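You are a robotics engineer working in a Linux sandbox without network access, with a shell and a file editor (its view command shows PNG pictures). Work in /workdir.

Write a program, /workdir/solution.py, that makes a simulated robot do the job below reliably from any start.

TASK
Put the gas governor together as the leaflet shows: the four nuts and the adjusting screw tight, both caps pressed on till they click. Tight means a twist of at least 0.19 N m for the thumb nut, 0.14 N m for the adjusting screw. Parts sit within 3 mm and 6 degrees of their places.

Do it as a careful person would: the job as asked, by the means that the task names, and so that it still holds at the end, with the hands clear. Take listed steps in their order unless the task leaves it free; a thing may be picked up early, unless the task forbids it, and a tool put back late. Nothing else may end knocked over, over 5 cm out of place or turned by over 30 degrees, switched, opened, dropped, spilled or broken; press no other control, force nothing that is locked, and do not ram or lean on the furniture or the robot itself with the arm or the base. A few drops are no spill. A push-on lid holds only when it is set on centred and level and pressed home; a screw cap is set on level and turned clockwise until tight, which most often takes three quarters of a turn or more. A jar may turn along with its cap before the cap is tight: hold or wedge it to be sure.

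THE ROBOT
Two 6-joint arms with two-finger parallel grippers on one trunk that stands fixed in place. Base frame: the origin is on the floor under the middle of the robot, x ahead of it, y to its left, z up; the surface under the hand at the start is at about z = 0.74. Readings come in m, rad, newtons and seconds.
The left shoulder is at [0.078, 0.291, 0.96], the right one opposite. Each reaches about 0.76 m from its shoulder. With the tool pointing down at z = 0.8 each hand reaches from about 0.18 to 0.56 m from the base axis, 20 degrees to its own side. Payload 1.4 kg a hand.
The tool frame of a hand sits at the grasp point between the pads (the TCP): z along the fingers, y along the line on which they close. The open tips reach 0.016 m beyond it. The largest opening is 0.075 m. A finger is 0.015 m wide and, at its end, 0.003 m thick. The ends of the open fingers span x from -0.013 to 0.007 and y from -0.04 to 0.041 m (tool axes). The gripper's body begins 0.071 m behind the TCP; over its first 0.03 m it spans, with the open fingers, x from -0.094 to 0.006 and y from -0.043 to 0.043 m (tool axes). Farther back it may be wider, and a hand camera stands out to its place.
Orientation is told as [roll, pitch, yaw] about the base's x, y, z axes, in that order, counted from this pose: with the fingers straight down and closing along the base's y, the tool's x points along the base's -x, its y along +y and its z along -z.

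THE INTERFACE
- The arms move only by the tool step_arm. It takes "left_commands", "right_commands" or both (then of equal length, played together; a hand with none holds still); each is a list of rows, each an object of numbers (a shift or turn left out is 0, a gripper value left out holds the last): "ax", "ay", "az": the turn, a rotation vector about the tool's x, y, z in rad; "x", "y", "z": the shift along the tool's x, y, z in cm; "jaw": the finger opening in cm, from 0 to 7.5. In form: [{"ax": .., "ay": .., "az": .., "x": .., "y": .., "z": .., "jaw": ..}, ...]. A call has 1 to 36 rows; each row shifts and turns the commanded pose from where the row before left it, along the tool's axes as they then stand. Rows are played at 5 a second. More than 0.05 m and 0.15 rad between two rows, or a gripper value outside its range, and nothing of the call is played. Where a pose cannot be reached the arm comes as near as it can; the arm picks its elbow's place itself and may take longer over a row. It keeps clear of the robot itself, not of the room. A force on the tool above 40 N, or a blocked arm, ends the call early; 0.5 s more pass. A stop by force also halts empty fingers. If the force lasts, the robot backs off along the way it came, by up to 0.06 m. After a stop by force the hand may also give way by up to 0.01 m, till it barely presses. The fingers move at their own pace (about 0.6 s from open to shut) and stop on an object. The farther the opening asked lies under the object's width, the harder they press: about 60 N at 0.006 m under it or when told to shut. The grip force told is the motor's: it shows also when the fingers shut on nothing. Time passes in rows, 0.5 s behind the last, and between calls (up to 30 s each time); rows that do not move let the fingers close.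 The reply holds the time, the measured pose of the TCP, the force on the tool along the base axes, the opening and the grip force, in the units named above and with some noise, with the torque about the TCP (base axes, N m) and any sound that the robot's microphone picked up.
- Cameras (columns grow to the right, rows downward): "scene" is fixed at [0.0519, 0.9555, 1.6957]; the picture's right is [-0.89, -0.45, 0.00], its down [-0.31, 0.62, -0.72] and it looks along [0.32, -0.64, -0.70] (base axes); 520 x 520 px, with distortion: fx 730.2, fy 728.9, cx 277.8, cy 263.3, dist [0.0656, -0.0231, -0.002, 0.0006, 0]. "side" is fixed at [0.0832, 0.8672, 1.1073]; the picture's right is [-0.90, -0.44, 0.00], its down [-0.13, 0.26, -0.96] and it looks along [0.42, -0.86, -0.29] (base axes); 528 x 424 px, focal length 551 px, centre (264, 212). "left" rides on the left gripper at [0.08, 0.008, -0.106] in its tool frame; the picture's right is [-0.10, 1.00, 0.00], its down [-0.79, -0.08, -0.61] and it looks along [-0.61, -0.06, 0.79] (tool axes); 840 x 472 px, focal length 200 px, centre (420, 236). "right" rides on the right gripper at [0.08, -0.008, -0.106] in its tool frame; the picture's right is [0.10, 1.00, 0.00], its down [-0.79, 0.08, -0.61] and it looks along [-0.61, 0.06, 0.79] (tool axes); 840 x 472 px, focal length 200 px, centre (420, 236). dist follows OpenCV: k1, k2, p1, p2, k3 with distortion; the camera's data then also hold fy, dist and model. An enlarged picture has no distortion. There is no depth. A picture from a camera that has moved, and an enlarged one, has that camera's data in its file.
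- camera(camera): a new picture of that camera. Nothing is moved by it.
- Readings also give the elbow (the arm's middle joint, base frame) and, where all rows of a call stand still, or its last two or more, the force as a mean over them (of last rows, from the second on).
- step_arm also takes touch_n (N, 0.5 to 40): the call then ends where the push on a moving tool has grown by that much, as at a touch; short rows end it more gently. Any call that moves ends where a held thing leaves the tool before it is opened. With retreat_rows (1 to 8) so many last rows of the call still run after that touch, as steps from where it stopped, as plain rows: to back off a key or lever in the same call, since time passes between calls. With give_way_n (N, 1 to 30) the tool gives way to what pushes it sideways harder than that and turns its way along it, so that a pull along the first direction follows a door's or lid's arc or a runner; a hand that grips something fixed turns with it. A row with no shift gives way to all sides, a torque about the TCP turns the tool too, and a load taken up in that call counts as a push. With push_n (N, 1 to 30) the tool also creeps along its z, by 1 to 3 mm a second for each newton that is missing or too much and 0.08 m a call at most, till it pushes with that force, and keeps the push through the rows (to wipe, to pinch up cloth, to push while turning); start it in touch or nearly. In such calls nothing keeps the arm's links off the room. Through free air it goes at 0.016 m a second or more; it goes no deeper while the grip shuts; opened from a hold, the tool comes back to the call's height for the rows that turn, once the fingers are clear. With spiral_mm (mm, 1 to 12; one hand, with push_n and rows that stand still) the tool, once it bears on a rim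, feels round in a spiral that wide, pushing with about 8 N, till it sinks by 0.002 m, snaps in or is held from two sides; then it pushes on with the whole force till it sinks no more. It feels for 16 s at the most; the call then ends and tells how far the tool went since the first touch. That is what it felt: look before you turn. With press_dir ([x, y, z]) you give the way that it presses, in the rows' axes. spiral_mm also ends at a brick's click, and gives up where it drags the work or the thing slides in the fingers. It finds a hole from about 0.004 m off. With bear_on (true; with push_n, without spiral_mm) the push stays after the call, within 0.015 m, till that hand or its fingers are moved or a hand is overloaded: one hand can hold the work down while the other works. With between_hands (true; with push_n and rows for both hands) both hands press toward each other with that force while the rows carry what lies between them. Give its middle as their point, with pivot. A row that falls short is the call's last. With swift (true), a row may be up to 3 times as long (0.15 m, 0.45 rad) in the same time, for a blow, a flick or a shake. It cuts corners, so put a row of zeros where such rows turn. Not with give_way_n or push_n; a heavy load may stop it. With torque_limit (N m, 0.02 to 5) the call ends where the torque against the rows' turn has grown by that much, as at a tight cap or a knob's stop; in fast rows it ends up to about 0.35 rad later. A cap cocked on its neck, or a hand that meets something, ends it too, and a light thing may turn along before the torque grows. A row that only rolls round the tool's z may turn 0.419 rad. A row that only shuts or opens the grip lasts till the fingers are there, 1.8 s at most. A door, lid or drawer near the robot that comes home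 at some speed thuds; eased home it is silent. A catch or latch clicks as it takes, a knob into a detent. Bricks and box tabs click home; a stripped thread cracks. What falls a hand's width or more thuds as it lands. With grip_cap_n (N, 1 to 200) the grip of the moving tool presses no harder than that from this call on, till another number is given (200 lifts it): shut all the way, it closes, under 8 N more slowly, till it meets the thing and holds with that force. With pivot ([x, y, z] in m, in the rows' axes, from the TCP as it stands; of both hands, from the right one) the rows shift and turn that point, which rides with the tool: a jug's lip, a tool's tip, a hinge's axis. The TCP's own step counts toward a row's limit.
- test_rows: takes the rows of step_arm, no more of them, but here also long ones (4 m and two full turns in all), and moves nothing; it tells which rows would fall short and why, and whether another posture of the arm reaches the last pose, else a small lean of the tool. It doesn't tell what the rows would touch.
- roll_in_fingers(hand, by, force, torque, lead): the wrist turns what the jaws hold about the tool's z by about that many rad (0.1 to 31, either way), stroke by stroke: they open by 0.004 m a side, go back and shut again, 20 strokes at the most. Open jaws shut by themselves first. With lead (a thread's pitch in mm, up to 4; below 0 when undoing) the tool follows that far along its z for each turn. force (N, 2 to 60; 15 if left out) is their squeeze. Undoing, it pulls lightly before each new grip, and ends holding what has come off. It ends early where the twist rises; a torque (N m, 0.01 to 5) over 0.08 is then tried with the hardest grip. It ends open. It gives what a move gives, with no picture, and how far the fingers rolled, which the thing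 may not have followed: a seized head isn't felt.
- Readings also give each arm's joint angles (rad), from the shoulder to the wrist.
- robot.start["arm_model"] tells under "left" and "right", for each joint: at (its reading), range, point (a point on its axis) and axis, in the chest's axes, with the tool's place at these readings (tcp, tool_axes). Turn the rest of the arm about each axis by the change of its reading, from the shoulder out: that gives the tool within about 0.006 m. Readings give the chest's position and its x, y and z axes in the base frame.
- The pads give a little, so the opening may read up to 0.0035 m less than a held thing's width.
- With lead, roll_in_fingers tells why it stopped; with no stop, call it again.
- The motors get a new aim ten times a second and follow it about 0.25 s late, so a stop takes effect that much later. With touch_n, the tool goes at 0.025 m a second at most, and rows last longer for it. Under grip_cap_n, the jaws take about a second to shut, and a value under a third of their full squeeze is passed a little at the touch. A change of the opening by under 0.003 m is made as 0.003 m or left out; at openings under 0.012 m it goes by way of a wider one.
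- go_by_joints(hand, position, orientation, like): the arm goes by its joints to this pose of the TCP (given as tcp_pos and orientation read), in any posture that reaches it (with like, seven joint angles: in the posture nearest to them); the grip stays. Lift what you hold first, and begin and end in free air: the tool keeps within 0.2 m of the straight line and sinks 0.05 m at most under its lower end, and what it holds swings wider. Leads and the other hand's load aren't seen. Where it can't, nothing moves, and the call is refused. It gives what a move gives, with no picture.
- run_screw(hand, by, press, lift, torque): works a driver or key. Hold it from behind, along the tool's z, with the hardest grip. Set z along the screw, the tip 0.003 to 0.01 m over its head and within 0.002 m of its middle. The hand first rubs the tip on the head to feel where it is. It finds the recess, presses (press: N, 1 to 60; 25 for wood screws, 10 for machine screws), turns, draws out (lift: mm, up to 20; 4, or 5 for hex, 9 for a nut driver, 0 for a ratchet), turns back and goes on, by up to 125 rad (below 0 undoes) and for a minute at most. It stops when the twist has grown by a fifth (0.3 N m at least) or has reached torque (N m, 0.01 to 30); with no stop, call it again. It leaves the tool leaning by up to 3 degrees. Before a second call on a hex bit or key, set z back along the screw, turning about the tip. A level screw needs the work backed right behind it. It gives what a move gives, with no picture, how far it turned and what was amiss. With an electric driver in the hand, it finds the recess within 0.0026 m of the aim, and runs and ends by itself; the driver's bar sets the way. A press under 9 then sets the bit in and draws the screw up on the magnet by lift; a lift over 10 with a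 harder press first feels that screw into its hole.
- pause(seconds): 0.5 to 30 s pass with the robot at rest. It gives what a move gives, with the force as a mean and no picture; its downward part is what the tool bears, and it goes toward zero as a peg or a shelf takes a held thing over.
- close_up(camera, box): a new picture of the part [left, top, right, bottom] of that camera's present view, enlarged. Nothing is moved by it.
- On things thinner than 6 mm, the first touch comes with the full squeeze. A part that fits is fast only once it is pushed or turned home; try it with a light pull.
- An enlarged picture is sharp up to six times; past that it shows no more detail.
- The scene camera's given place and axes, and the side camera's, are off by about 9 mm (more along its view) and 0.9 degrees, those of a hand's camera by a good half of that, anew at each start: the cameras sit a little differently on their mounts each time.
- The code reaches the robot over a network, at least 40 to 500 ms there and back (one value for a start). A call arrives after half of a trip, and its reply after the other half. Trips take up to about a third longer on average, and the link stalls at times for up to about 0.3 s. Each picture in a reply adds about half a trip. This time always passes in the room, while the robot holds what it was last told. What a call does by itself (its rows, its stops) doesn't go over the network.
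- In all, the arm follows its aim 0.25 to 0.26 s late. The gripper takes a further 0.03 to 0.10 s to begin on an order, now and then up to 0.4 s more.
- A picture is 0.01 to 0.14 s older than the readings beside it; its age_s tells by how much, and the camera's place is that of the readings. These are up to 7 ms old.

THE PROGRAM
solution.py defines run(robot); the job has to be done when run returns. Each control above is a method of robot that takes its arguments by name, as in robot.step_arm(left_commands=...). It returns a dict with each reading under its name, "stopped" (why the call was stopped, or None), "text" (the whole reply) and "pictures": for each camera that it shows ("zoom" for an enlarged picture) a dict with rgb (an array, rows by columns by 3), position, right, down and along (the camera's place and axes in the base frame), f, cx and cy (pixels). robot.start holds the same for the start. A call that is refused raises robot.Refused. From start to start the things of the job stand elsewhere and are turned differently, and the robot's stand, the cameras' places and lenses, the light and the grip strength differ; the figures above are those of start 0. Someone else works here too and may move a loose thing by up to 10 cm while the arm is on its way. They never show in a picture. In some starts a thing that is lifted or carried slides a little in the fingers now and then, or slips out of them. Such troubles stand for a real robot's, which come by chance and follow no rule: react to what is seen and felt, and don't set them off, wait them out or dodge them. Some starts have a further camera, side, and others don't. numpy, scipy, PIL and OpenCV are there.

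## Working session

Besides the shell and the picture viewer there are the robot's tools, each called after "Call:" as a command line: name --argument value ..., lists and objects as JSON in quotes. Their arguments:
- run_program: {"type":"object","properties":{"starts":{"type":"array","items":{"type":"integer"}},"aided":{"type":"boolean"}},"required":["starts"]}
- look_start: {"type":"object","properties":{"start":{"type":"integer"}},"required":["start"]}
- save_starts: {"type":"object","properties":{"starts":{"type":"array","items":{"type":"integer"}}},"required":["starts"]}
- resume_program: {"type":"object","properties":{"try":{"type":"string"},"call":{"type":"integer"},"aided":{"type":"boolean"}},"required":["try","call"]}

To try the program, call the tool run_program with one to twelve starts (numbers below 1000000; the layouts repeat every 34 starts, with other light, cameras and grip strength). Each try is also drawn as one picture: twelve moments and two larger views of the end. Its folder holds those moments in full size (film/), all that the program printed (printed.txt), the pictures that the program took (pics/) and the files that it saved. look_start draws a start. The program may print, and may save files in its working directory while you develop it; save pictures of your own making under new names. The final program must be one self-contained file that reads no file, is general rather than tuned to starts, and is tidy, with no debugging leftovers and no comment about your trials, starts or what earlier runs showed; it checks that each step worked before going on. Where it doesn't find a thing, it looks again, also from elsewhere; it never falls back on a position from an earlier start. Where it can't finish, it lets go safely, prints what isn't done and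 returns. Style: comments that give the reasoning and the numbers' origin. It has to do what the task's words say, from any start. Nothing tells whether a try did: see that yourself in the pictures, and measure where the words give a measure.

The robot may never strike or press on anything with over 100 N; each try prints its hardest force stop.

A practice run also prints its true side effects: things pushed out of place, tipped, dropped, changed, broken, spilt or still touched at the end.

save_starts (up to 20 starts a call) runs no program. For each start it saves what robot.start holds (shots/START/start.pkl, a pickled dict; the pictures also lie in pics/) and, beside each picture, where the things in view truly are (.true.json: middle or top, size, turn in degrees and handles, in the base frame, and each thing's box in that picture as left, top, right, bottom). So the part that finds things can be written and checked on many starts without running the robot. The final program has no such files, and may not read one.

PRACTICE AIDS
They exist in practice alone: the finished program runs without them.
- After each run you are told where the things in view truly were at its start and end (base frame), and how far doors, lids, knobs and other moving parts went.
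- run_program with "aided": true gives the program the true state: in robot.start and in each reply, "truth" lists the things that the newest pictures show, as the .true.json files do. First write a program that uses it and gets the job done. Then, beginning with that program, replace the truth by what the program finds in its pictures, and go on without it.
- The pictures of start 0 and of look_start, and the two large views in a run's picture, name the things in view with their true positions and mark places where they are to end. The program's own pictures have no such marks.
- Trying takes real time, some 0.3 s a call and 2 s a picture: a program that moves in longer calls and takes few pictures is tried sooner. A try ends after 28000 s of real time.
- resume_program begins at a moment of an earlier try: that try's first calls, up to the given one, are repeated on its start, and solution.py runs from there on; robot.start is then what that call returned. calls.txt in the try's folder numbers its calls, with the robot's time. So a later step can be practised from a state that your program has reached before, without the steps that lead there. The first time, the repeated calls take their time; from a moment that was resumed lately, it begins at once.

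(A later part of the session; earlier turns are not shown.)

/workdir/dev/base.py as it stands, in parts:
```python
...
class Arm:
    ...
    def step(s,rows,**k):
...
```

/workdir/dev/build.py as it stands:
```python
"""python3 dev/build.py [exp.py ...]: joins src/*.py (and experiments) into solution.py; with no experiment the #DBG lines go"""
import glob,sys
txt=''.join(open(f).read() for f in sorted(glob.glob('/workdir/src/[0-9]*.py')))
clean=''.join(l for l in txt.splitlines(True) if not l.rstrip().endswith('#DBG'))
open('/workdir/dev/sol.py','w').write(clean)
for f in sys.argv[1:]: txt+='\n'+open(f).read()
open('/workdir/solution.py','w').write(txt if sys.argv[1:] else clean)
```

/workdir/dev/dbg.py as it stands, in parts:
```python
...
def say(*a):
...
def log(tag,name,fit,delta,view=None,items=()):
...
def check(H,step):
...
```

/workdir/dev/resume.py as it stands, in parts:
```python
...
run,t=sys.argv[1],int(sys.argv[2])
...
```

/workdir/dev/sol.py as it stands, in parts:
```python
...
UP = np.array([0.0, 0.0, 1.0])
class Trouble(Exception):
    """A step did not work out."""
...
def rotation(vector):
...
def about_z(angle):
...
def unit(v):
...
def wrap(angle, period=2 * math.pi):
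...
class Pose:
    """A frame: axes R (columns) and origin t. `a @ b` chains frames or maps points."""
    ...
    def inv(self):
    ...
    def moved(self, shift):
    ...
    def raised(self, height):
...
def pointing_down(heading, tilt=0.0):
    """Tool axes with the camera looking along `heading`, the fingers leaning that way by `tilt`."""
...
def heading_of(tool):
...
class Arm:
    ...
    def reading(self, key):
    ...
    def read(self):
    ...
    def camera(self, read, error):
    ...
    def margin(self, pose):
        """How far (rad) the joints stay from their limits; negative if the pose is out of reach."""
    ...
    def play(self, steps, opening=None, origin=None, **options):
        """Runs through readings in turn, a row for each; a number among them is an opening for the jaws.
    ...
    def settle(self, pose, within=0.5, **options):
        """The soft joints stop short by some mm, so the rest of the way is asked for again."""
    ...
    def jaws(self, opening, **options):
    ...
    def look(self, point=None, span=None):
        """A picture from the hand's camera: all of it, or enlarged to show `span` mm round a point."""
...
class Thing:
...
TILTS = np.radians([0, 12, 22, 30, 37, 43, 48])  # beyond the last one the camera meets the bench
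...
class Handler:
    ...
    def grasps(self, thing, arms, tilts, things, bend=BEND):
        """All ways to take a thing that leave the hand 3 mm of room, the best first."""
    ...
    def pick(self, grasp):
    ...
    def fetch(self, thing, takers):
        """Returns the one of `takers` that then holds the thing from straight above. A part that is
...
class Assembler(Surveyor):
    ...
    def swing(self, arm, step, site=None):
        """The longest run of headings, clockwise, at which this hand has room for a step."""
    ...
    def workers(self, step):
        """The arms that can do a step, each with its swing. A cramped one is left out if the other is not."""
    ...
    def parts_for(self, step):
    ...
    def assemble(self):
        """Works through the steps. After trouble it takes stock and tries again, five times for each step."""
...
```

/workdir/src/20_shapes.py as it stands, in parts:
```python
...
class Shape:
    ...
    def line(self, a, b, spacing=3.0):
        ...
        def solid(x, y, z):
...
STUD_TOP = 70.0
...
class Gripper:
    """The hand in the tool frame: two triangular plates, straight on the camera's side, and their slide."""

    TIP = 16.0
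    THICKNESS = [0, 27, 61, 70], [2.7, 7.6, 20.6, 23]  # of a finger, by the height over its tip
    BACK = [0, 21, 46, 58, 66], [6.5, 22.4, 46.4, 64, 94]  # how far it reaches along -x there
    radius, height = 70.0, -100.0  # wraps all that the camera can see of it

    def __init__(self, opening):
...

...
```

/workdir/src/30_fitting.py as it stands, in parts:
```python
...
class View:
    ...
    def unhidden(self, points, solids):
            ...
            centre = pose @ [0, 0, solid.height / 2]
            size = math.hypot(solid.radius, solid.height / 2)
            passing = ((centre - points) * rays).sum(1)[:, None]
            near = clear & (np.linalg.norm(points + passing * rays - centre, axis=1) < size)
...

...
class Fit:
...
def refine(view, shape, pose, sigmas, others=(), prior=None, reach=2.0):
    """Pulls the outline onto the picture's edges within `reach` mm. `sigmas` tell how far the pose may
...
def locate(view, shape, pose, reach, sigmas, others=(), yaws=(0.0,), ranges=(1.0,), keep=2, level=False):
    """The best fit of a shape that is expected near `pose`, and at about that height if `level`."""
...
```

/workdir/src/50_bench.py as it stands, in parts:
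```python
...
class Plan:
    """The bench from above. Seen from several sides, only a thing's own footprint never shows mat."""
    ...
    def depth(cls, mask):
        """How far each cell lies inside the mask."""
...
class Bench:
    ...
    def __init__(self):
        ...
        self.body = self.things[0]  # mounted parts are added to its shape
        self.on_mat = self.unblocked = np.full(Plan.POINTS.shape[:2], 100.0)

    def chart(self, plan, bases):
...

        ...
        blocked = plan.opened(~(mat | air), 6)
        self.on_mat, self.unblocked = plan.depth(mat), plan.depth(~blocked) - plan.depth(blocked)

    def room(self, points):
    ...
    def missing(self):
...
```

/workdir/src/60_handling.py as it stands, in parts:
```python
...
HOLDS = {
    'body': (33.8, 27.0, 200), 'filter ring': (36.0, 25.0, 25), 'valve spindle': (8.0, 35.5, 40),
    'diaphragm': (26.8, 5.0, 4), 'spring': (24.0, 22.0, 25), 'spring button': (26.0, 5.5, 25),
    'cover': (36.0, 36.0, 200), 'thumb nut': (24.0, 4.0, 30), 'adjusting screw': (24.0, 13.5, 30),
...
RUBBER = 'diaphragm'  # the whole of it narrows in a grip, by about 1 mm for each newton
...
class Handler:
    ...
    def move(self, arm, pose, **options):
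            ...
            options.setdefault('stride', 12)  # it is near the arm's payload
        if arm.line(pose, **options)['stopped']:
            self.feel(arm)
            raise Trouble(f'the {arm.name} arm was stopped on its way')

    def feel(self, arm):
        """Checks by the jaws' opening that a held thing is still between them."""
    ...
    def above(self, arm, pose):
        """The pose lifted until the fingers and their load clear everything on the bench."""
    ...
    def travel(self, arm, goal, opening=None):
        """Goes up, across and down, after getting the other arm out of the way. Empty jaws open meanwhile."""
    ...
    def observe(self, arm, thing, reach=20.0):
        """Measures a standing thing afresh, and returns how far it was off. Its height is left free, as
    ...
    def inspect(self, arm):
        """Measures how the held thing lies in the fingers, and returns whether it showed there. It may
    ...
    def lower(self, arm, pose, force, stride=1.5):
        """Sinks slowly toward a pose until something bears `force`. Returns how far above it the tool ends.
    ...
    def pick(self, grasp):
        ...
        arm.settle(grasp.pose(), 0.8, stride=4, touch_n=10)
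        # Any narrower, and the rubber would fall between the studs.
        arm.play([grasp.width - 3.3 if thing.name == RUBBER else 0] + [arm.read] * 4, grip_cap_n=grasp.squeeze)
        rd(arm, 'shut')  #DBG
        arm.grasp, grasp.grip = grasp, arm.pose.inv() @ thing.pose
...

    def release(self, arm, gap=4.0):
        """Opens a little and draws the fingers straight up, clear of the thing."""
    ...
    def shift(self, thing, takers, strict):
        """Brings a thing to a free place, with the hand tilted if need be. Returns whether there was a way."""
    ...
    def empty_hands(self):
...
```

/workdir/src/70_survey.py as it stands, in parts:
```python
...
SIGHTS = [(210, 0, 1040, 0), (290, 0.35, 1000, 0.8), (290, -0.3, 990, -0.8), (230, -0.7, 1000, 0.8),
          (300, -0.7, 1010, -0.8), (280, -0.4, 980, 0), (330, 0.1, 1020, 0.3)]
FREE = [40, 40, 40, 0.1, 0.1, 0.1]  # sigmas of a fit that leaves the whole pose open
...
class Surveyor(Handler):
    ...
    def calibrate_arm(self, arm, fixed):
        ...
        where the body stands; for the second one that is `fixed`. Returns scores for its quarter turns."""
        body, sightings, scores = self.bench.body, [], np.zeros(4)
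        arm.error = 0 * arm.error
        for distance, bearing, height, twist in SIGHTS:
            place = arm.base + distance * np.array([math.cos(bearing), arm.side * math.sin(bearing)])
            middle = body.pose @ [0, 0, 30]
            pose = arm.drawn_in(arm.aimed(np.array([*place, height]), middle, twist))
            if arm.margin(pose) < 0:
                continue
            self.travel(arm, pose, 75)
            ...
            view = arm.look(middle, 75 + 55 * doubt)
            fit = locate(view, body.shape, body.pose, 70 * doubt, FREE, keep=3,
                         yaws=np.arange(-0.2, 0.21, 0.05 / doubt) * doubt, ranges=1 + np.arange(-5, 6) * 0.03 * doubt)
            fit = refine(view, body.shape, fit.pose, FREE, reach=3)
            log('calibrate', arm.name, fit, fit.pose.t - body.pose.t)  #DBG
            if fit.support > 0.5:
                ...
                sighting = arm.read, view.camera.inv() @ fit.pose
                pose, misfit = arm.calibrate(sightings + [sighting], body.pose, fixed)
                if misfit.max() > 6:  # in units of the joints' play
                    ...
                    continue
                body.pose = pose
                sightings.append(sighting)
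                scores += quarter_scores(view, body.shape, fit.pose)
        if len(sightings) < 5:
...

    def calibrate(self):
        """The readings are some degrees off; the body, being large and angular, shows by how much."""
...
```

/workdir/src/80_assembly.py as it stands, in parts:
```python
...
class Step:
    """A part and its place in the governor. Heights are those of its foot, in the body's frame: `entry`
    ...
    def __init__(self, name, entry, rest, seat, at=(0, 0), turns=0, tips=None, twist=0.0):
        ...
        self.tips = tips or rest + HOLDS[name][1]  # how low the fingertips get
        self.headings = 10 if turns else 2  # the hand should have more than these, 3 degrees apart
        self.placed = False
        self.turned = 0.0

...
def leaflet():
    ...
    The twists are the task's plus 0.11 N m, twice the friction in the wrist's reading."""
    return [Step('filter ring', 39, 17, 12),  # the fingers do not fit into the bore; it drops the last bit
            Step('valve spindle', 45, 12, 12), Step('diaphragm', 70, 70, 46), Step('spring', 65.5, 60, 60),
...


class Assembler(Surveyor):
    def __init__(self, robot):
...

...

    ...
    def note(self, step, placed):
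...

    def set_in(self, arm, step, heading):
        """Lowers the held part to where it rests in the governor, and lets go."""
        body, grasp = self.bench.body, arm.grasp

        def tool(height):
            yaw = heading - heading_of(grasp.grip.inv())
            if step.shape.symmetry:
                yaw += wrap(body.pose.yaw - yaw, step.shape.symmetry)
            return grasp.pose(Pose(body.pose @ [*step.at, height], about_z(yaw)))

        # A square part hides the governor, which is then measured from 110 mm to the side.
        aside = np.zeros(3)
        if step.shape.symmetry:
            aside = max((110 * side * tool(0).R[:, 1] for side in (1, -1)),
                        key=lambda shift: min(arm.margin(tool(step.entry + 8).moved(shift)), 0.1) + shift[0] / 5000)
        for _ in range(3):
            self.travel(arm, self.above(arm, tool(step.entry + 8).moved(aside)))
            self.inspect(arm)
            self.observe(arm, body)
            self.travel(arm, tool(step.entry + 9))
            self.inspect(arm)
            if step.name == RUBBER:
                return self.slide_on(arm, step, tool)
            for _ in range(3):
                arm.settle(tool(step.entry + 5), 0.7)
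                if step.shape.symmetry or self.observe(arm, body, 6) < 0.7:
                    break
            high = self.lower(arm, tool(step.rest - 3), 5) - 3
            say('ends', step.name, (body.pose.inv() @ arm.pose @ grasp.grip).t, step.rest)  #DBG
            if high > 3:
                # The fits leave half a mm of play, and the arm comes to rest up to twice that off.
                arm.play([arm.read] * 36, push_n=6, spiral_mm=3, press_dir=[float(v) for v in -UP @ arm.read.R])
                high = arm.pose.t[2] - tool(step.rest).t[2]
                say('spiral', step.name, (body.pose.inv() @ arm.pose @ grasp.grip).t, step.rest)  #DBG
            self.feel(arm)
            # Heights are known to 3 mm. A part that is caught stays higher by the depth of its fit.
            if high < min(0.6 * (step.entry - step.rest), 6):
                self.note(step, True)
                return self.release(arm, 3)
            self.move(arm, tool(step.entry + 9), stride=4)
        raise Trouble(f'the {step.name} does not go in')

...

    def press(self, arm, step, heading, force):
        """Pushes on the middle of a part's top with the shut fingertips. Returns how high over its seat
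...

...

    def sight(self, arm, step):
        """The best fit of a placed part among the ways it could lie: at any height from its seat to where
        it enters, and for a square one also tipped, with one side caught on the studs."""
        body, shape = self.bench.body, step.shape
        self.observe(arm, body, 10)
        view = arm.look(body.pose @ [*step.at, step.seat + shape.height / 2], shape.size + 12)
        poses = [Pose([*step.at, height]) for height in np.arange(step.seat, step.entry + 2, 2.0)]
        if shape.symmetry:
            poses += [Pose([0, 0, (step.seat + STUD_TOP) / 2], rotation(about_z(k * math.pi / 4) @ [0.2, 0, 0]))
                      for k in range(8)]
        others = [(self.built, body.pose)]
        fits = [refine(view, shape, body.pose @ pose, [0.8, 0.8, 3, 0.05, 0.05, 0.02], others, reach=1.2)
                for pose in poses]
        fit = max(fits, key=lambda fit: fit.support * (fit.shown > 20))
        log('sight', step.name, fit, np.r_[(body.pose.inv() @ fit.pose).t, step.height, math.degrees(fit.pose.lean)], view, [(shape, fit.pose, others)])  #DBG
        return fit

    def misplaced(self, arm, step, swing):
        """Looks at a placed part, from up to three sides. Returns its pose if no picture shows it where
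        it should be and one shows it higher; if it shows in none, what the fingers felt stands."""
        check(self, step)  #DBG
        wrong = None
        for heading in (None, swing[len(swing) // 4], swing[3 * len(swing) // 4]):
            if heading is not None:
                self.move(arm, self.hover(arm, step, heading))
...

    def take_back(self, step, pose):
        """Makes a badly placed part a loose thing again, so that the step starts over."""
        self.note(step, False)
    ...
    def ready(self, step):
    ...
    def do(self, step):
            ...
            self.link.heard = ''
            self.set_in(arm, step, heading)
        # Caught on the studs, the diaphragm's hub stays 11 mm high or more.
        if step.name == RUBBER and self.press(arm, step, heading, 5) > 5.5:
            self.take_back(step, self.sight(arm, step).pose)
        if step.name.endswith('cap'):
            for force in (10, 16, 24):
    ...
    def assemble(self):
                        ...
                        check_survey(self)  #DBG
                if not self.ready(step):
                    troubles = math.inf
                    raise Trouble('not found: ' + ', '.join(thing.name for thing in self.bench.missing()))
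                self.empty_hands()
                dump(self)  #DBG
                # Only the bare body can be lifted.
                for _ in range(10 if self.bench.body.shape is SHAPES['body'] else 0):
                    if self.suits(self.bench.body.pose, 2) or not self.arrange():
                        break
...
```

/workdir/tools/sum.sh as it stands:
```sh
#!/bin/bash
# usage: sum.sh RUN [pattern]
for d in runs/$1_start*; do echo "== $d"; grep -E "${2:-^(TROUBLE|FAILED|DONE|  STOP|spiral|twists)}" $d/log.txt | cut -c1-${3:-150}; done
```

View /tmp/m.jpg

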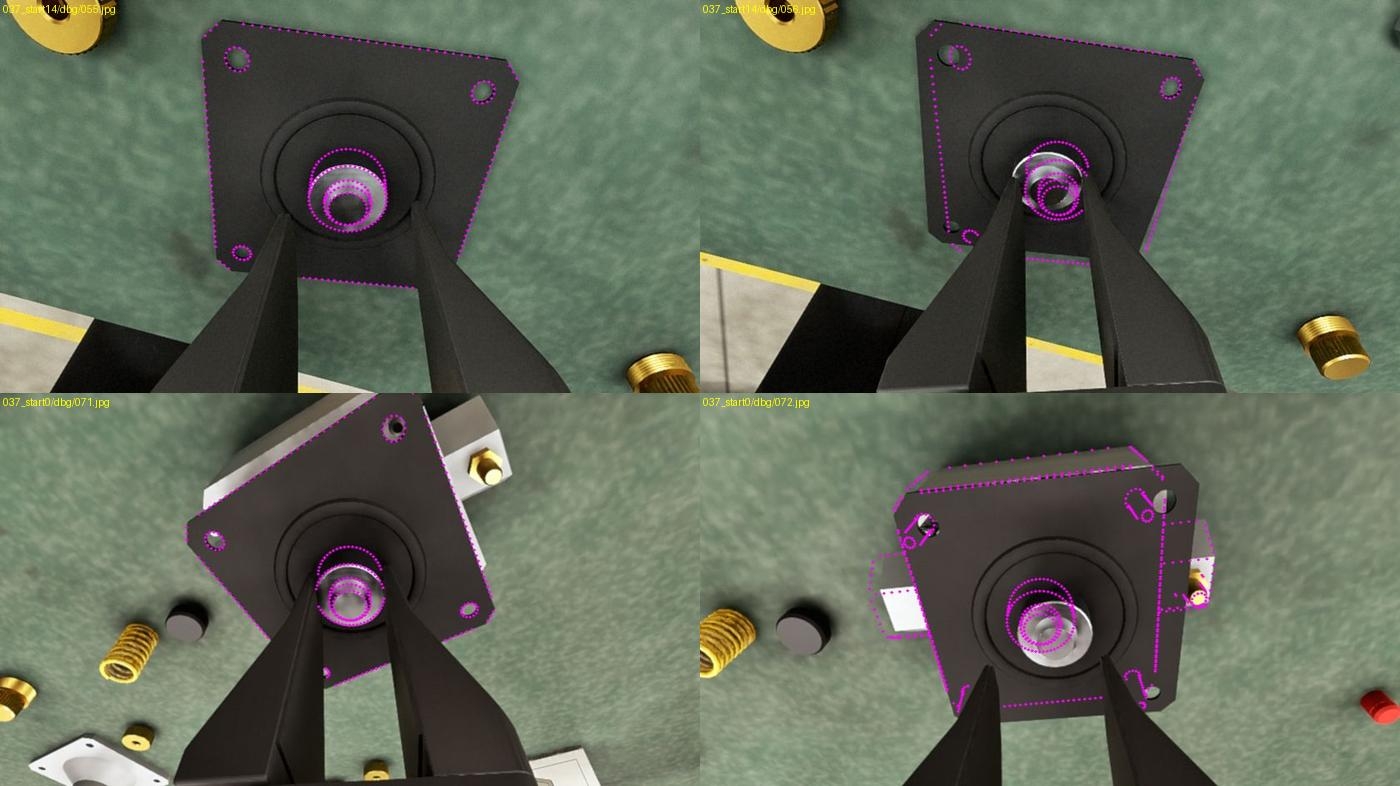

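```bash
cd /workdir && for s in 0 17; do echo "=== $s"; awk '/STEP filter/{f=1} /STEP valve/{f=0} f' runs/037_start$s/log.txt | grep -v "^surveyed" | cut -c1-135 | head -64; done; tools/sum.sh 037 '^(ends (filter|cover|valve|spring|dust)|site)' 90
```

```text
=== 0
STEP filter ring 264.8
#36 observe filter ring 0.84/167 [-5.99 -4.11  0.60]
#37 observe filter ring 0.82/166 [-0.62 -0.88  0.49]
t279 l lower p [296.40  53.84 782.02] F [-0.80  0.20  0.30] w47.9 g0 
t284 l shut p [295.71  55.44 782.20] F [0.90 0.00 0.70] w35.0 g22 
#38 inspect filter ring 0.77/148 [ 0.03  0.24 -0.20  0.41  0.13  0.00]
#39 inspect filter ring 0.74/148 [-0.07  0.05  0.06 -0.08 -0.07 -0.00]
#40 observe body 0.72/427 [-0.21 -0.14  0.03]
#41 inspect filter ring 0.75/148 [-0.11 -0.05  0.18  0.05  0.01  0.00]
#42 observe body 0.69/374 [ 0.22  0.34 -0.19]
t300 l lower p [364.34 281.55 817.96] F [ 0.50 -0.20 -0.10] w35.0 g22 stopped in row 9 (left hand): the force on the tool changed 
t301 l lower p [363.64 280.44 817.98] F [-0.60  0.30 -0.40] w35.0 g22 stopped in row 3 (left hand): the force on the tool changed 
ends filter ring [ 0.19 -1.36 37.47] 17
  >> t318 the left tool went since the first touch: [-0.0002, -0.0006, -0.0011]
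spiral filter ring [-0.52 -0.62 35.59] 17
#43 inspect filter ring 0.73/149 [-1.46  0.77 -0.75 -1.52 -2.88 -0.03]
#44 observe body 0.73/435 [0.05 0.22 0.25]
#45 inspect filter ring 0.74/149 [-0.07 -0.01  0.16 -0.01  0.04 -0.00]
#46 observe body 0.71/381 [-1.16 -0.94  0.13]
#47 observe body 0.71/369 [0.68 0.54 0.21]
#48 observe body 0.69/383 [-0.14 -0.42 -0.01]
t341 l lower p [361.41 280.75 817.59] F [-1.30 -0.10  1.60] w35.0 g22 stopped in row 8 (left hand): the force on the tool changed 
t342 l lower p [362.21 279.94 816.89] F [-0.90 -0.10 -1.00] w35.0 g22 stopped in row 4 (left hand): the force on the tool changed 
ends filter ring [-0.18 -0.19 36.38] 17
  >> t359 the left tool went since the first touch: [0.0, 0.0001, -0.0028]
spiral filter ring [-1.14 -1.37 32.64] 17
#49 inspect filter ring 0.68/144 [ 6.34 -0.35 -1.57  0.75 12.97 -0.08]
#50 observe body 0.74/411 [-2.45  1.10  0.10]
#51 inspect filter ring 0.75/144 [-0.06 -0.01  0.04  0.03 -0.04 -0.01]
#52 observe body 0.73/379 [ 1.10 -0.02 -0.47]
#53 observe body 0.74/371 [-0.10 -0.20 -0.01]
t381 l lower p [358.14 280.76 794.07] F [-0.60 -0.60  2.40] w34.8 g22 
t383 l lower p [358.24 281.17 794.27] F [-0.60 -1.50  1.00] w34.8 g21 stopped in row 1 (left hand): the force on the tool changed 
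ends filter ring [ 0.42 -0.21 15.47] 17
TRUE filter ring [ 1.00  0.00 12.00] seat 12 tilt 0 rel -5 body [361.00 280.00] 86.0
#54 observe body 0.65/528 [0.41 0.28 0.19]
#55 sight filter ring 0.85/125 [ 0.48 -0.17 11.51 12.00  0.63]
=== 17
STEP filter ring 346.4
shift filter ring [ 560.43 -125.12] [ 380.00 -290.00] right 22
#44 observe filter ring 0.84/167 [-1.12 -0.20 -0.03]
#45 observe filter ring 0.80/167 [ 0.09 -0.74 -0.13]
t366 r lower p [ 555.30 -127.97  783.03] F [-2.70 -1.30  0.70] w47.9 g0 
t367 r lower p [ 554.63 -127.69  780.75] F [-2.30  0.60  1.00] w47.9 g0 
t374 r shut p [ 554.34 -127.70  781.04] F [ 1.40 -0.40  0.40] w34.7 g26 
#46 inspect filter ring 0.61/147 [ 0.33 -0.13 -0.80  0.47  0.47 -0.19]
  >> t381 heard: thud
  STOP t381 stopped in row 6 (right hand): the held thing left the tool; the commanded pose is now the measured one
TROUBLE the filter ring is not in the fingers 382.3
#47 examine spring button 0.75/22 [598.87 198.93 735.88   0.38   0.75]
#48 examine filter ring 0.78/167 [ 492.60 -206.33  740.56    0.20    0.78]
STEP filter ring 444.8
#49 observe filter ring 0.85/166 [-2.06  1.47 -0.23]
#50 observe filter ring 0.82/167 [ 0.21 -1.15  0.21]
t459 r lower p [ 490.98 -206.67  782.24] F [-0.10 -0.40  0.90] w47.9 g0 
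t460 r lower p [ 491.07 -206.26  781.23] F [ 1.60 -1.10 -0.50] w47.9 g0 
t466 r shut p [ 491.06 -205.85  780.23] F [-2.30 -1.40 -0.30] w35.0 g21 
#51 inspect filter ring 0.79/147 [-1.40 -0.13 -0.77  0.37  0.16  0.00]
#52 inspect filter ring 0.68/148 [-0.11 -0.04  0.07  0.08 -0.14 -0.00]
#53 observe body 0.67/432 [0.09 3.81 0.87]
#54 inspect filter ring 0.68/146 [-0.11  0.04  0.29 -0.04  0.09  0.00]
#55 observe body 0.63/442 [-0.65 -0.49  0.12]
#56 observe body 0.64/434 [ 1.36 -0.78 -0.52]
#57 observe body 0.64/441 [-0.31 -0.23  0.08]
t498 r lower p [346.64  -5.41 797.40] F [-0.40  0.00  0.40] w35.0 g21 
t500 r lower p [346.53  -5.32 796.30] F [0.70 0.70 1.20] w35.0 g22 
ends filter ring [-0.70 -0.13 14.33] 17
TRUE filter ring [-1.00  0.00 12.00] seat 12 tilt 0 rel 62 body [345.00  -3.00] 0.0
#58 observe body 0.54/555 [0.19 0.16 0.27]
#59 sight filter ring 0.78/127 [-0.25 -0.27 11.16 12.00  0.33]
== runs/037_start0
site [360.00 280.00 740.00] 86 left 0 34 []
ends filter ring [ 0.19 -1.36 37.47] 17
ends filter ring [-0.18 -0.19 36.38] 17
ends filter ring [ 0.42 -0.21 15.47] 17
ends valve spindle [-0.54 -0.01 10.84] 12
== runs/037_start10
site [348.00  16.00 740.00] 0 left 12 34 ['thumb nut']
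site [348.00  16.00 740.00] 0 left 12 34 []
ends filter ring [-0.43  0.54 36.99] 17
ends filter ring [-0.53  0.18 14.64] 17
ends valve spindle [ 0.36 -0.41 11.38] 12
ends spring [-0.06 -0.86 58.86] 60
ends spring button [ 0.62  0.32 92.30] 93
ends cover [-1.07 -1.38 69.86] 48
ends dust cap [ -0.48  -1.56 111.45] 114
== runs/037_start12
site [360.00  -8.00 740.00] 0 left 48 34 ['cover', 'thumb nut']
site [360.00  -8.00 740.00] 0 left 48 34 ['thumb nut']
site [360.00  -8.00 740.00] 0 left 48 34 []
ends filter ring [-0.45 -0.47 13.80] 17
ends valve spindle [ 0.02  0.02 11.56] 12
== runs/037_start14
site [396.00 460.00 740.00] 25 left 30 34 []
ends filter ring [-0.01  0.29 14.21] 17
ends valve spindle [-0.01  0.38 11.36] 12
ends spring [ 0.00  0.33 57.41] 60
ends spring button [-0.44  0.21 90.39] 93
ends cover [ 0.58  2.15 46.98] 48
ends dust cap [  1.23   0.36 111.73] 114
== runs/037_start15
site [360.00   4.00 740.00] 0 right 0 34 ['cover', 'thumb nut']
site [360.00   4.00 740.00] 0 right 0 34 ['thumb nut']
site [360.00  -8.00 740.00] 0 right 0 34 []
ends filter ring [ 0.10 -1.19 37.38] 17
ends filter ring [-0.93  0.92 16.33] 17
ends valve spindle [ 0.44 -0.76 10.53] 12
ends spring [-0.34  0.65 60.36] 60
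ends spring button [ 0.27  0.77 92.29] 93
ends cover [-0.99  1.12 49.45] 48
ends dust cap [ -0.83  -0.61 118.38] 114
== runs/037_start17
site [312.00 -20.00 740.00] 0 right 37 58 ['thumb nut']
site [348.00  -8.00 740.00] 0 left 22 34 ['spring button']
site [348.00  -8.00 740.00] 0 left 22 34 []
ends filter ring [-0.70 -0.13 14.33] 17
ends valve spindle [ 0.87  0.43 10.94] 12
ends spring [-0.47  1.88 56.70] 60
ends spring button [-0.56  0.48 90.04] 93
ends cover [-1.74 -0.37 70.52] 48
== runs/037_start3
site [336.00 172.00 740.00] -25 left 0 34 []
ends filter ring [-1.41  0.45 37.11] 17
ends filter ring [-0.39 -0.86 14.54] 17
ends valve spindle [-0.02 -0.10 11.96] 12
ends spring [ 0.33 -0.10 59.24] 60
ends spring button [ 0.43  0.03 92.96] 93
ends cover [-2.67 -0.43 71.03] 48
ends cover [-1.90 -0.05 69.81] 48
ends dust cap [ -0.11  -0.86 111.79] 114
== runs/037_start5
```

```bash
cd /workdir && cat runs/037_start{10,15,3,14}/log.txt | grep -A1 " shut " | grep -v "^--" | paste - - | sed -E 's/.* w([0-9.]+) g([0-9]+).*inspect ([a-z ]+) [0-9].*/\3 \1 \2/' | sort | awk '{n=$1; for(i=2;i<=NF-2;i++) n=n" "$i; a[n]=a[n]" "$(NF-1)"/"$NF} END{for(k in a) print k":"a[k]}' | cut -c1-220; grep -E "inspect body|observe body" runs/037_start12/log.txt | head -12 | cut -c1-120; tail -32 runs/037_start17/log.txt | cut -c1-250 | head -22
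```

```text
dust cap: 42.0/20 42.0/22 42.0/27 42.2/22 42.2/23 42.2/26 42.2/26
valve spindle: 6.7/41 6.7/42 6.7/43 6.7/48
test point cap: 14.1/22 14.1/25 14.1/26 14.1/26 14.2/22
body: 32.9/53 33.1/53 34.0/58 34.2/54
spring button: 24.7/21 24.7/26 24.8/23 24.8/26 24.8/26 24.9/26
thumb nut: 22.6/28 22.7/31 22.8/26 22.8/26 22.9/27 22.9/27 22.9/29 23.0/26 23.0/26 23.0/26 23.0/26 23.0/27 23.0/27 23.0/32 23.1/26 23.1/26 23.1/27 23.2/26 23.2/26 23.2/27 23.3/27 23.3/27
adjusting screw: 23.2/26 23.2/26 23.2/27 23.3/27 23.3/27 23.3/28
spring: 22.3/21 22.6/22 22.6/25 22.6/26 22.7/26
diaphragm: 20.3/35 23.4/2 24.1/2 24.1/3 24.2/3
cover: 34.8/58 34.8/58 35.2/53 35.2/53 35.4/54 35.4/54 35.5/54 35.5/54
filter ring: 34.8/22 34.8/26 35.0/21 35.0/26
#46 observe body 0.75/474 [ 3.51 -0.25  3.04]
#47 observe body 0.74/461 [ 0.11 -0.19  0.53]
#48 inspect body 0.33/334 [-0.48  0.84  0.64 -0.78 -0.68  0.17]
#49 inspect body 0.62/362 [-1.75  0.11  2.60  1.18 -4.88  0.56]
#50 observe body 0.77/476 [-0.54  0.34  3.67]
#55 observe body 0.83/428 [-0.70  0.70 -0.00]
#57 observe body 0.80/444 [ 0.38 -0.26 -0.12]
#58 observe body 0.72/555 [0.23 0.24 0.41]
#69 observe body 0.74/544 [-1.54 -0.12 -0.49]
#71 observe body 0.74/527 [ 0.77 -0.12  0.71]
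#72 observe body 0.74/528 [ 0.82  0.12 -0.35]
#73 observe body 0.75/528 [-0.48  0.77 -0.31]
#178 observe body 0.57/893 [-0.62 -1.21  0.94]
#179 sight thumb nut 0.74/151 [-39.03 -38.75  53.46  54.00   0.18]
STEP thumb nut 1932.3
#180 observe thumb nut 0.05/138 [15.58 -2.37  0.44]
#181 observe thumb nut 0.05/24 [22.38 47.75 -0.18]
TROUBLE the thumb nut is not where it was 1947.1
#182 examine thumb nut 0.56/157 [ 528.22 -191.23  740.07    0.26    0.56]
surveyed 2007.6 [('thumb nut', [528.0, -191.0]), ('thumb nut', [599.0, -337.0]), ('adjusting screw', [365.0, -121.0]), ('dust cap', [315.0, -230.0]), ('test point cap', [345.0, 253.0]), ('body', [348.0, -7.0])]
STEP thumb nut 2007.6
TROUBLE no hand has room to fit the thumb nut 2007.6
STEP thumb nut 2007.6
TROUBLE no hand has room to fit the thumb nut 2007.6
STEP thumb nut 2007.6
TROUBLE no hand has room to fit the thumb nut 2007.6
STEP thumb nut 2007.6
TROUBLE no hand has room to fit the thumb nut 2007.6
STEP thumb nut 2007.6
TROUBLE no hand has room to fit the thumb nut 2007.6
FAILED Trouble('no hand has room to fit the thumb nut') 2007.6 real 1198
Traceback (most recent call last):
  File "solution.py", line 1856, in run
    try: H.assemble();say('DONE',H.link.reply['time_s'],'real',round(_time.time()-t0))
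```

```bash
cd /workdir && python3 - <<'EOF'
from PIL import Image
im=Image.open('runs/037_start0/dbg/042.jpg');print(im.size)
EOF
python3 tools/mont.py /tmp/m.jpg 2 760 runs/037_start0/dbg/041.jpg runs/037_start0/dbg/042.jpg runs/037_start0/dbg/045.jpg runs/037_start0/dbg/048.jpg
```

```text
(840, 472)
```

View /tmp/m.jpg

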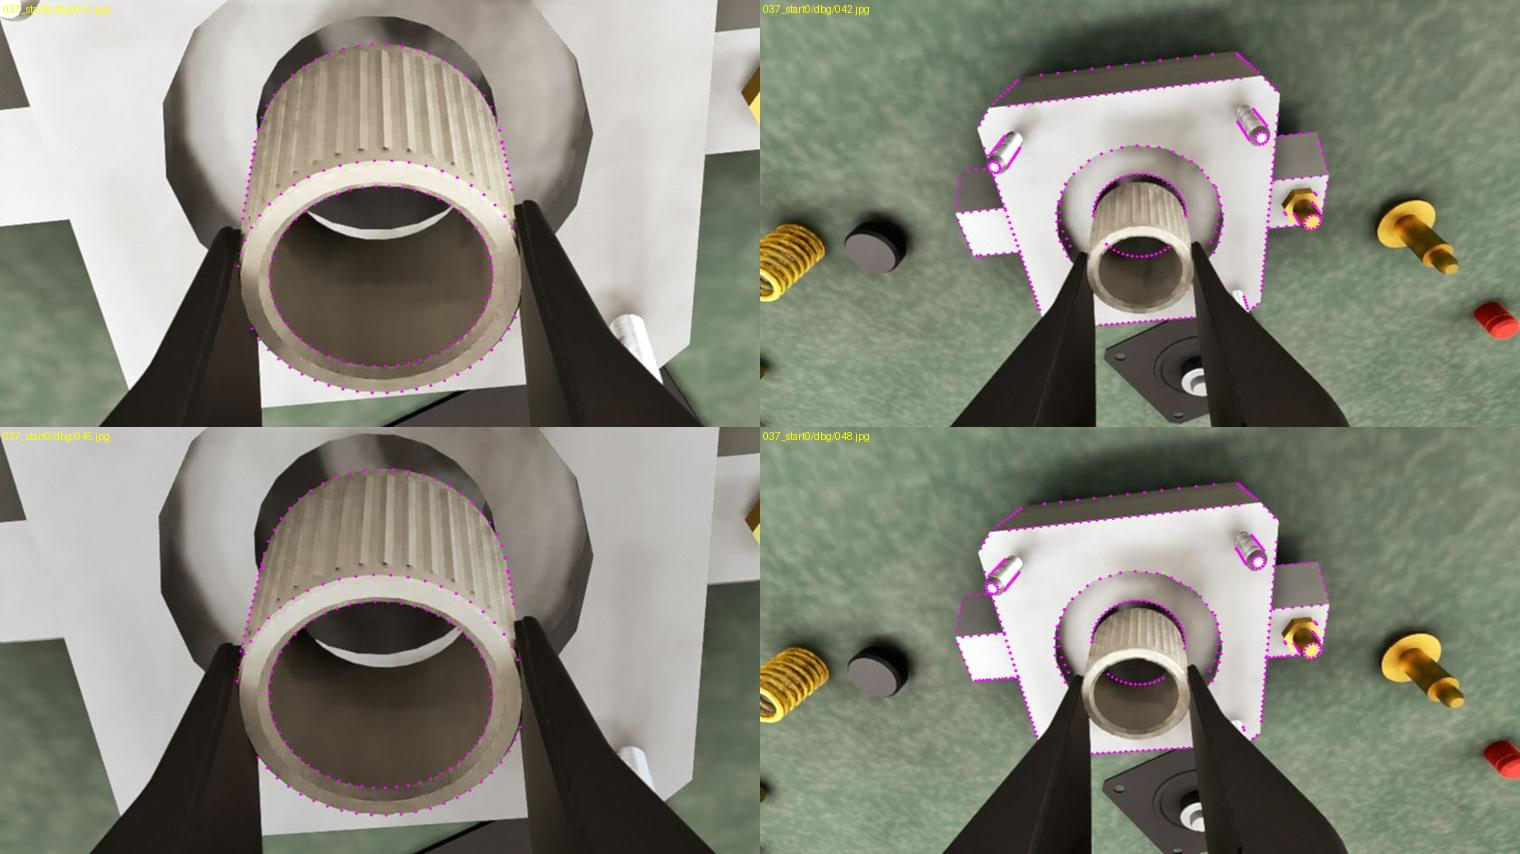

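```bash
cd /workdir && python3 - <<'EOF'
def sub(p,a,b):
    s=open(p).read();assert s.count(a)==1,(p,a,s.count(a));open(p,'w').write(s.replace(a,b))
p='src/60_handling.py'
sub(p,"'filter ring': (36.0, 25.0, 25)","'filter ring': (36.0, 19.0, 30)")
sub(p,"'diaphragm': (26.8, 5.0, 4)","'diaphragm': (26.8, 5.0, 3)")
sub(p,'''        # Any narrower, and the rubber would fall between the studs.
        arm.play([grasp.width - 3.3 if thing.name == RUBBER else 0] + [arm.read] * 4, grip_cap_n=grasp.squeeze)
''','''        arm.jaws(0, grip_cap_n=grasp.squeeze)
''')
sub(p,'''        if arm.line(pose, **options)['stopped']:
            self.feel(arm)
            raise Trouble(f'the {arm.name} arm was stopped on its way')
''','''        for _ in range(3):
            stopped = arm.line(pose, **options)['stopped']
            if not stopped:
                return
            self.feel(arm)
            if 'left the tool' not in stopped:  # a light grip may lose touch for a moment and yet hold
                break
        raise Trouble(f'the {arm.name} arm was stopped on its way')
''')
p='src/50_bench.py'
sub(p,"        self.on_mat = self.unblocked = np.full(Plan.POINTS.shape[:2], 100.0)\n","        self.on_mat = self.unblocked = np.full(Plan.POINTS.shape[:2], -np.inf)\n")
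sub(p,"        self.on_mat, self.unblocked = plan.depth(mat), plan.depth(~blocked) - plan.depth(blocked)\n",
"""        self.on_mat = plan.depth(mat)
        self.unblocked = np.maximum(self.unblocked, plan.depth(~blocked) - plan.depth(blocked))  # furniture stays put
""")
p='src/70_survey.py'
sub(p,'''        body, sightings, scores = self.bench.body, [], np.zeros(4)
        arm.error = 0 * arm.error
        for distance, bearing, height, twist in SIGHTS:
            place''','''        body, sightings, scores = self.bench.body, {}, np.zeros(4)
        arm.error = 0 * arm.error
        for sight in SIGHTS * 2:  # one that fails is tried again when the others have narrowed the search
            distance, bearing, height, twist = sight
            place''')
sub(p,"            if arm.margin(pose) < 0:\n","            if sight in sightings or arm.margin(pose) < 0:\n")
sub(p,'''            fit = locate(view, body.shape, body.pose, 70 * doubt, FREE, keep=3,
                         yaws=np.arange(-0.2, 0.21, 0.05 / doubt) * doubt, ranges=1 + np.arange(-5, 6) * 0.03 * doubt)
            fit = refine(view, body.shape, fit.pose, FREE, reach=3)
''','''            fit = Fit(None, 0.0, 0)
            for roll in (0, 0.07, -0.07):  # the picture may also be turned about the line of sight
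                start = Pose(middle, rotation(roll * unit(middle - view.camera.t))) @ body.pose.moved(-middle)
                near = locate(view, body.shape, start, 70 * doubt, FREE, yaws=body.shape.yaws(0.2 * doubt),
                              ranges=1 + np.arange(-5, 6) * 0.03 * doubt, keep=3)
                fit = max(fit, refine(view, body.shape, near.pose, FREE, reach=3), key=lambda fit: fit.support)
                if fit.support > 0.62:
                    break
''')
sub(p,"arm.calibrate(sightings + [sighting], body.pose, fixed)","arm.calibrate([*sightings.values(), sighting], body.pose, fixed)")
sub(p,"""                body.pose = pose
                sightings.append(sighting)
""","""                body.pose, sightings[sight] = pose, sighting
""")
sub('src/30_fitting.py',"            size = math.hypot(solid.radius, solid.height / 2)\n","            size = solid.size\n")
sub('src/20_shapes.py',"    radius, height = 70.0, -100.0  # wraps all that the camera can see of it\n","    size, height = 86.0, -100.0  # a ball of this radius, half that far up, holds all that the camera sees of it\n")

p='src/80_assembly.py'
s=open(p).read()
a=s.index("    def set_in(self");b=s.index("    def press(self")
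s=s[:a]+'''    def set_in(self, arm, step, heading):
        """Lowers the held part to where it rests in the governor, and lets go."""
        body, grasp = self.bench.body, arm.grasp

        def tool(height):
            yaw = heading - heading_of(grasp.grip.inv())
            if step.shape.symmetry:
                yaw += wrap(body.pose.yaw - yaw, step.shape.symmetry)
            return grasp.pose(Pose(body.pose @ [*step.at, height], about_z(yaw)))

        # A square part hides the governor, which is then measured from 110 mm to the side.
        aside = np.zeros(3)
        if step.shape.symmetry:
            aside = max((110 * side * tool(0).R[:, 1] for side in (1, -1)),
                        key=lambda shift: min(arm.margin(tool(step.entry + 8).moved(shift)), 0.1) + shift[0] / 5000)
        for misses in PECKS:
            self.travel(arm, self.above(arm, tool(step.entry + 8).moved(aside)))
            self.inspect(arm)
            self.observe(arm, body)
            self.travel(arm, tool(step.entry + 10))
            self.inspect(arm)
            if step.name == RUBBER:
                return self.slide_on(arm, step, tool)
            for _ in range(3):
                arm.settle(tool(step.entry + 7), 0.7)
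                if step.shape.symmetry or self.observe(arm, body, 6) < 0.7:
                    break
            if self.peck(arm, step, tool(step.rest), misses):
                self.note(step, True)
                return self.release(arm, 3)
            self.move(arm, tool(step.entry + 10), stride=4)
        raise Trouble(f'the {step.name} does not go in')

    def sink(self, arm, pose):
        """Goes straight down toward a pose in calls of 2 mm, each of which makes up for the joints' sideways
        lag so far. Three that get nowhere mean a touch of about 5 N. Returns how high above it the tool ends."""
        heights = [arm.pose.t[2] - pose.t[2]]
        while heights[-1] > 0.7 and (len(heights) < 5 or heights[-4] - heights[-1] > 1.5):
            arm.line(pose.raised(heights[-1] - 2), touch_n=5)
            heights.append(arm.pose.t[2] - pose.t[2])
            say('  sink', arm.pose.t - pose.t, arm.reading('wrist_force'), (arm.link.reply['stopped'] or '')[:0] + '!' * bool(arm.link.reply['stopped']))  #DBG
        return heights[-1]

    def peck(self, arm, step, goal, misses):
        """Tries to sink the held part to its rest, aiming off by each of `misses` in turn and lifting it
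        in between. Heights are known to 3 mm; a part that is caught stays higher by the depth of its fit."""
        for miss in misses:
            aim = goal.moved([*miss, 0])
            arm.settle(aim.raised(arm.pose.t[2] - goal.t[2] + (4 if any(miss) else 0)))
            high = self.sink(arm, aim.raised(-2)) - 2
            say('ends', step.name, arm.pose.t - goal.t, np.array(miss))  #DBG
            self.feel(arm)
            if high < min(0.6 * (step.entry - step.rest), 6):
                return True
        return False

    def slide_on(self, arm, step, tool):
        """Even the lightest grip narrows the diaphragm too much for the studs. So it is laid on their tips,
        4 mm off, and slid to and fro by its hub until its four holes take them together and it drops."""
        ahead = unit(tool(0).R[:, 0] * [1, 1, 0])
        arm.settle(tool(step.rest + 6).moved(-4 * ahead))
        self.sink(arm, tool(step.rest - 1).moved(-4 * ahead))
        self.feel(arm)
        hub, arm.grasp = arm.pose @ arm.grasp.grip, None
        self.note(step, True)
        arm.jaws(step.width + 10)
        check(self, step)  #DBG
        # A quarter turn brings the flat pads before and behind the hub, which they leave 1.5 mm of play.
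        cage = Pose(hub.t + (8 + Gripper.TIP) * UP, pointing_down(heading_of(arm.pose) - math.pi / 2))
        self.move(arm, arm.pose.raised(3), stride=4)
        arm.settle(cage, 0.6)
        arm.jaws(step.width + 3)
        middle = np.r_[self.bench.body.pose.t[:2], cage.t[2]]
        for way, aside in enumerate((0, 2, 4, 0, -2, -4)):
            arm.line(Pose(middle + about_z(math.atan2(ahead[1], ahead[0])) @ [7 * (-1) ** way, aside, 0], cage.R), stride=1.2)
            check(self, step)  #DBG
        self.move(arm, arm.pose.raised(20), stride=8)

'''+s[b:]
s=s.replace('''class Assembler(Surveyor):''','''# The tightest fits leave 0.6 mm of play, and the pictures may be off by as much or twice that. These are
# the sideways aims of three rounds, each after a fresh look.
PECKS = [[(0, 0)] + [radius * about_z(start + k * 2 * math.pi / n)[:2, 0] for k in range(n)]
         for radius, start, n in ((0.8, 0, 5), (1.5, 0, 8), (1.1, 0.5, 7))]


class Assembler(Surveyor):''')
s=s.replace("Step('filter ring', 39, 17, 12),  # the fingers do not fit into the bore; it drops the last bit","Step('filter ring', 38, 23, 12),  # the fingers do not fit into the bore; it drops the last bit")
a=s.index("    def sight(self");b=s.index("    def misplaced(self")
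s=s[:a]+'''    def sight(self, arm, step):
        """The best fit of a placed part, at any height from its seat to where it enters."""
        body, shape = self.bench.body, step.shape
        self.observe(arm, body, 10)
        view = arm.look(body.pose @ [*step.at, step.seat + shape.height / 2], shape.size + 12)
        others = [(self.built, body.pose)]
        fits = [refine(view, shape, body.pose @ Pose([*step.at, height]), [0.8, 0.8, 3, 0.05, 0.05, 0.02], others,
                       reach=1.2) for height in np.arange(step.seat, step.entry + 2, 2.0)]
        fit = max(fits, key=lambda fit: fit.support * (fit.shown > 20))
        log('sight', step.name, fit, np.r_[(body.pose.inv() @ fit.pose).t, step.height, math.degrees(fit.pose.lean)], view, [(shape, fit.pose, others)])  #DBG
        return fit

    def find_caught(self, arm, step):
        """The pose of a square part that stayed high: level on the studs' tips, or with one side down."""
        body, shape = self.bench.body, step.shape
        view = arm.look(body.pose @ [0, 0, STUD_TOP], shape.size + 15)
        poses = [Pose([0, 0, STUD_TOP])] + [
            Pose([0, 0, (step.seat + STUD_TOP) / 2], rotation(about_z(k * math.pi / 4) @ [0.2, 0, 0])) for k in range(8)]
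        fit = max((locate(view, shape, body.pose @ pose, 12, [3, 3, 3, 0.05, 0.05, 0.1], yaws=shape.yaws(0.15), level=True)
                   for pose in poses), key=lambda fit: fit.support)
        log('caught', step.name, fit, np.r_[(body.pose.inv() @ fit.pose).t, math.degrees(fit.pose.lean)], view, [(shape, fit.pose)])  #DBG
        return fit.pose if fit.support > 0.35 else None

'''+s[b:]
s=s.replace('''        """Makes a badly placed part a loose thing again, so that the step starts over."""''','''        """Makes a badly placed part a loose thing again, so that the step starts over. With no pose, it is
        looked for."""''')
s=s.replace('''        # Caught on the studs, the diaphragm's hub stays 11 mm high or more.
        if step.name == RUBBER and self.press(arm, step, heading, 5) > 5.5:
            self.take_back(step, self.sight(arm, step).pose)
''','''        if step.name == RUBBER:
            # Caught on the studs, its hub stays 11 mm high or more; without it, the spindle is 9.5 mm lower.
            high = self.press(arm, step, heading, 5)
            if not -4.5 < high < 5.5:
                self.take_back(step, self.find_caught(arm, step) if high > 0 else None)
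''')
s=s.replace("            self.set_in(arm, step, heading)\n","            self.set_in(arm, step, heading + (math.pi / 4 if step.name == RUBBER else 0))\n")
s=s.replace('''                if not self.ready(step):
                    troubles = math.inf
                    raise Trouble('not found: ' + ', '.join(thing.name for thing in self.bench.missing()))
                self.empty_hands()
''','''                self.empty_hands()
                if not self.ready(step):
                    troubles = math.inf
                    raise Trouble('not found: ' + ', '.join(thing.name for thing in self.bench.missing()))
''')
s=s.replace("        self.headings = 10 if turns else 2  # the hand should have more than these, 3 degrees apart\n","        self.headings = 32 if name == RUBBER else 10 if turns else 2  # the hand's choice, 3 degrees apart\n")
open(p,'w').write(s)
EOF
ls runs/037_start{0,3,15}/state; python3 dev/resume.py 037_start0 264
```

```text
runs/037_start0/state:
0212.pkl
0264.pkl
0387.pkl
0432.pkl

runs/037_start15/state:
0193.pkl
0231.pkl
0265.pkl
0314.pkl
0401.pkl
0454.pkl
0520.pkl
0561.pkl
0645.pkl
0695.pkl
0912.pkl
1090.pkl
1263.pkl
1444.pkl
1561.pkl
1664.pkl

runs/037_start3/state:
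0221.pkl
0268.pkl
0355.pkl
0408.pkl
0528.pkl
0582.pkl
0641.pkl
0801.pkl
0980.pkl
1276.pkl
1504.pkl
1685.pkl
1858.pkl
1933.pkl
['166 263.6 s step_arm', '167 264.8 s pause', '168 265.0 s close_up'] 264.8 13
```

```bash
cd /workdir && cat > dev/e14.py <<'EOF'
def run(robot):
    H=Assembler(robot);H.steps=H.steps;body=H.bench.body
    do0=H.do;obs0=H.observe;ERR=[None]
    def obs(arm,thing,reach=20.0):
        r=obs0(arm,thing,reach)
        if thing is body and ERR[0] is not None and arm.held:
            side=unit(arm.pose.R[:,1]*[1,1,0]);body.pose=Pose(body.pose.t+side*ERR[0][0],about_z(math.radians(ERR[0][1]))@body.pose.R)
        return r
    H.observe=obs
    class Done(Exception): pass
    def do(step):
        if step.name=='filter ring' and not step.placed:
            sw=H.workers(step);arm=H.fetch(H.parts_for(step)[0],list(sw));swing=sw[arm]
            rel0,note0=H.release,H.note
            H.release=lambda arm,g:H.move(arm,arm.pose.raised(30),stride=6);H.note=lambda *a:None
            try:
                for f in (.3,.7): say('TRIAL ring',f);H.set_in(arm,step,swing[int(len(swing)*f)])
            finally: H.release,H.note=rel0,note0
            say('TRIAL ring .5');H.set_in(arm,step,swing[len(swing)//2])
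        if step.name=='diaphragm':
            while TR:
                ERR[0]=TR.pop(0);say('TRIAL diaphragm',ERR[0])
                do0(step)
                H.built=B[0];H.note(step,False)
                th=Thing('diaphragm',body.pose.raised(46));H.bench.things.append(th)
                H.pick(H.grasps(th,[H.active],TILTS[:1],[])[0]);H.empty_hands()
            raise Done
        do0(step);B[0]=H.built
    B=[None];TR=[(0,0),(2,0),(-2,0),(0,1.5),(1,-1)]
    H.do=do
    try: H.assemble()
    except Done: say('DONE')
    except Exception as e: say('FAILED',repr(e));say(_tb.format_exc()[-900:])
EOF
python3 dev/build.py dev/dbg.py dev/e14.py && python3 -c "import solution"
```

```text
(no output)
```

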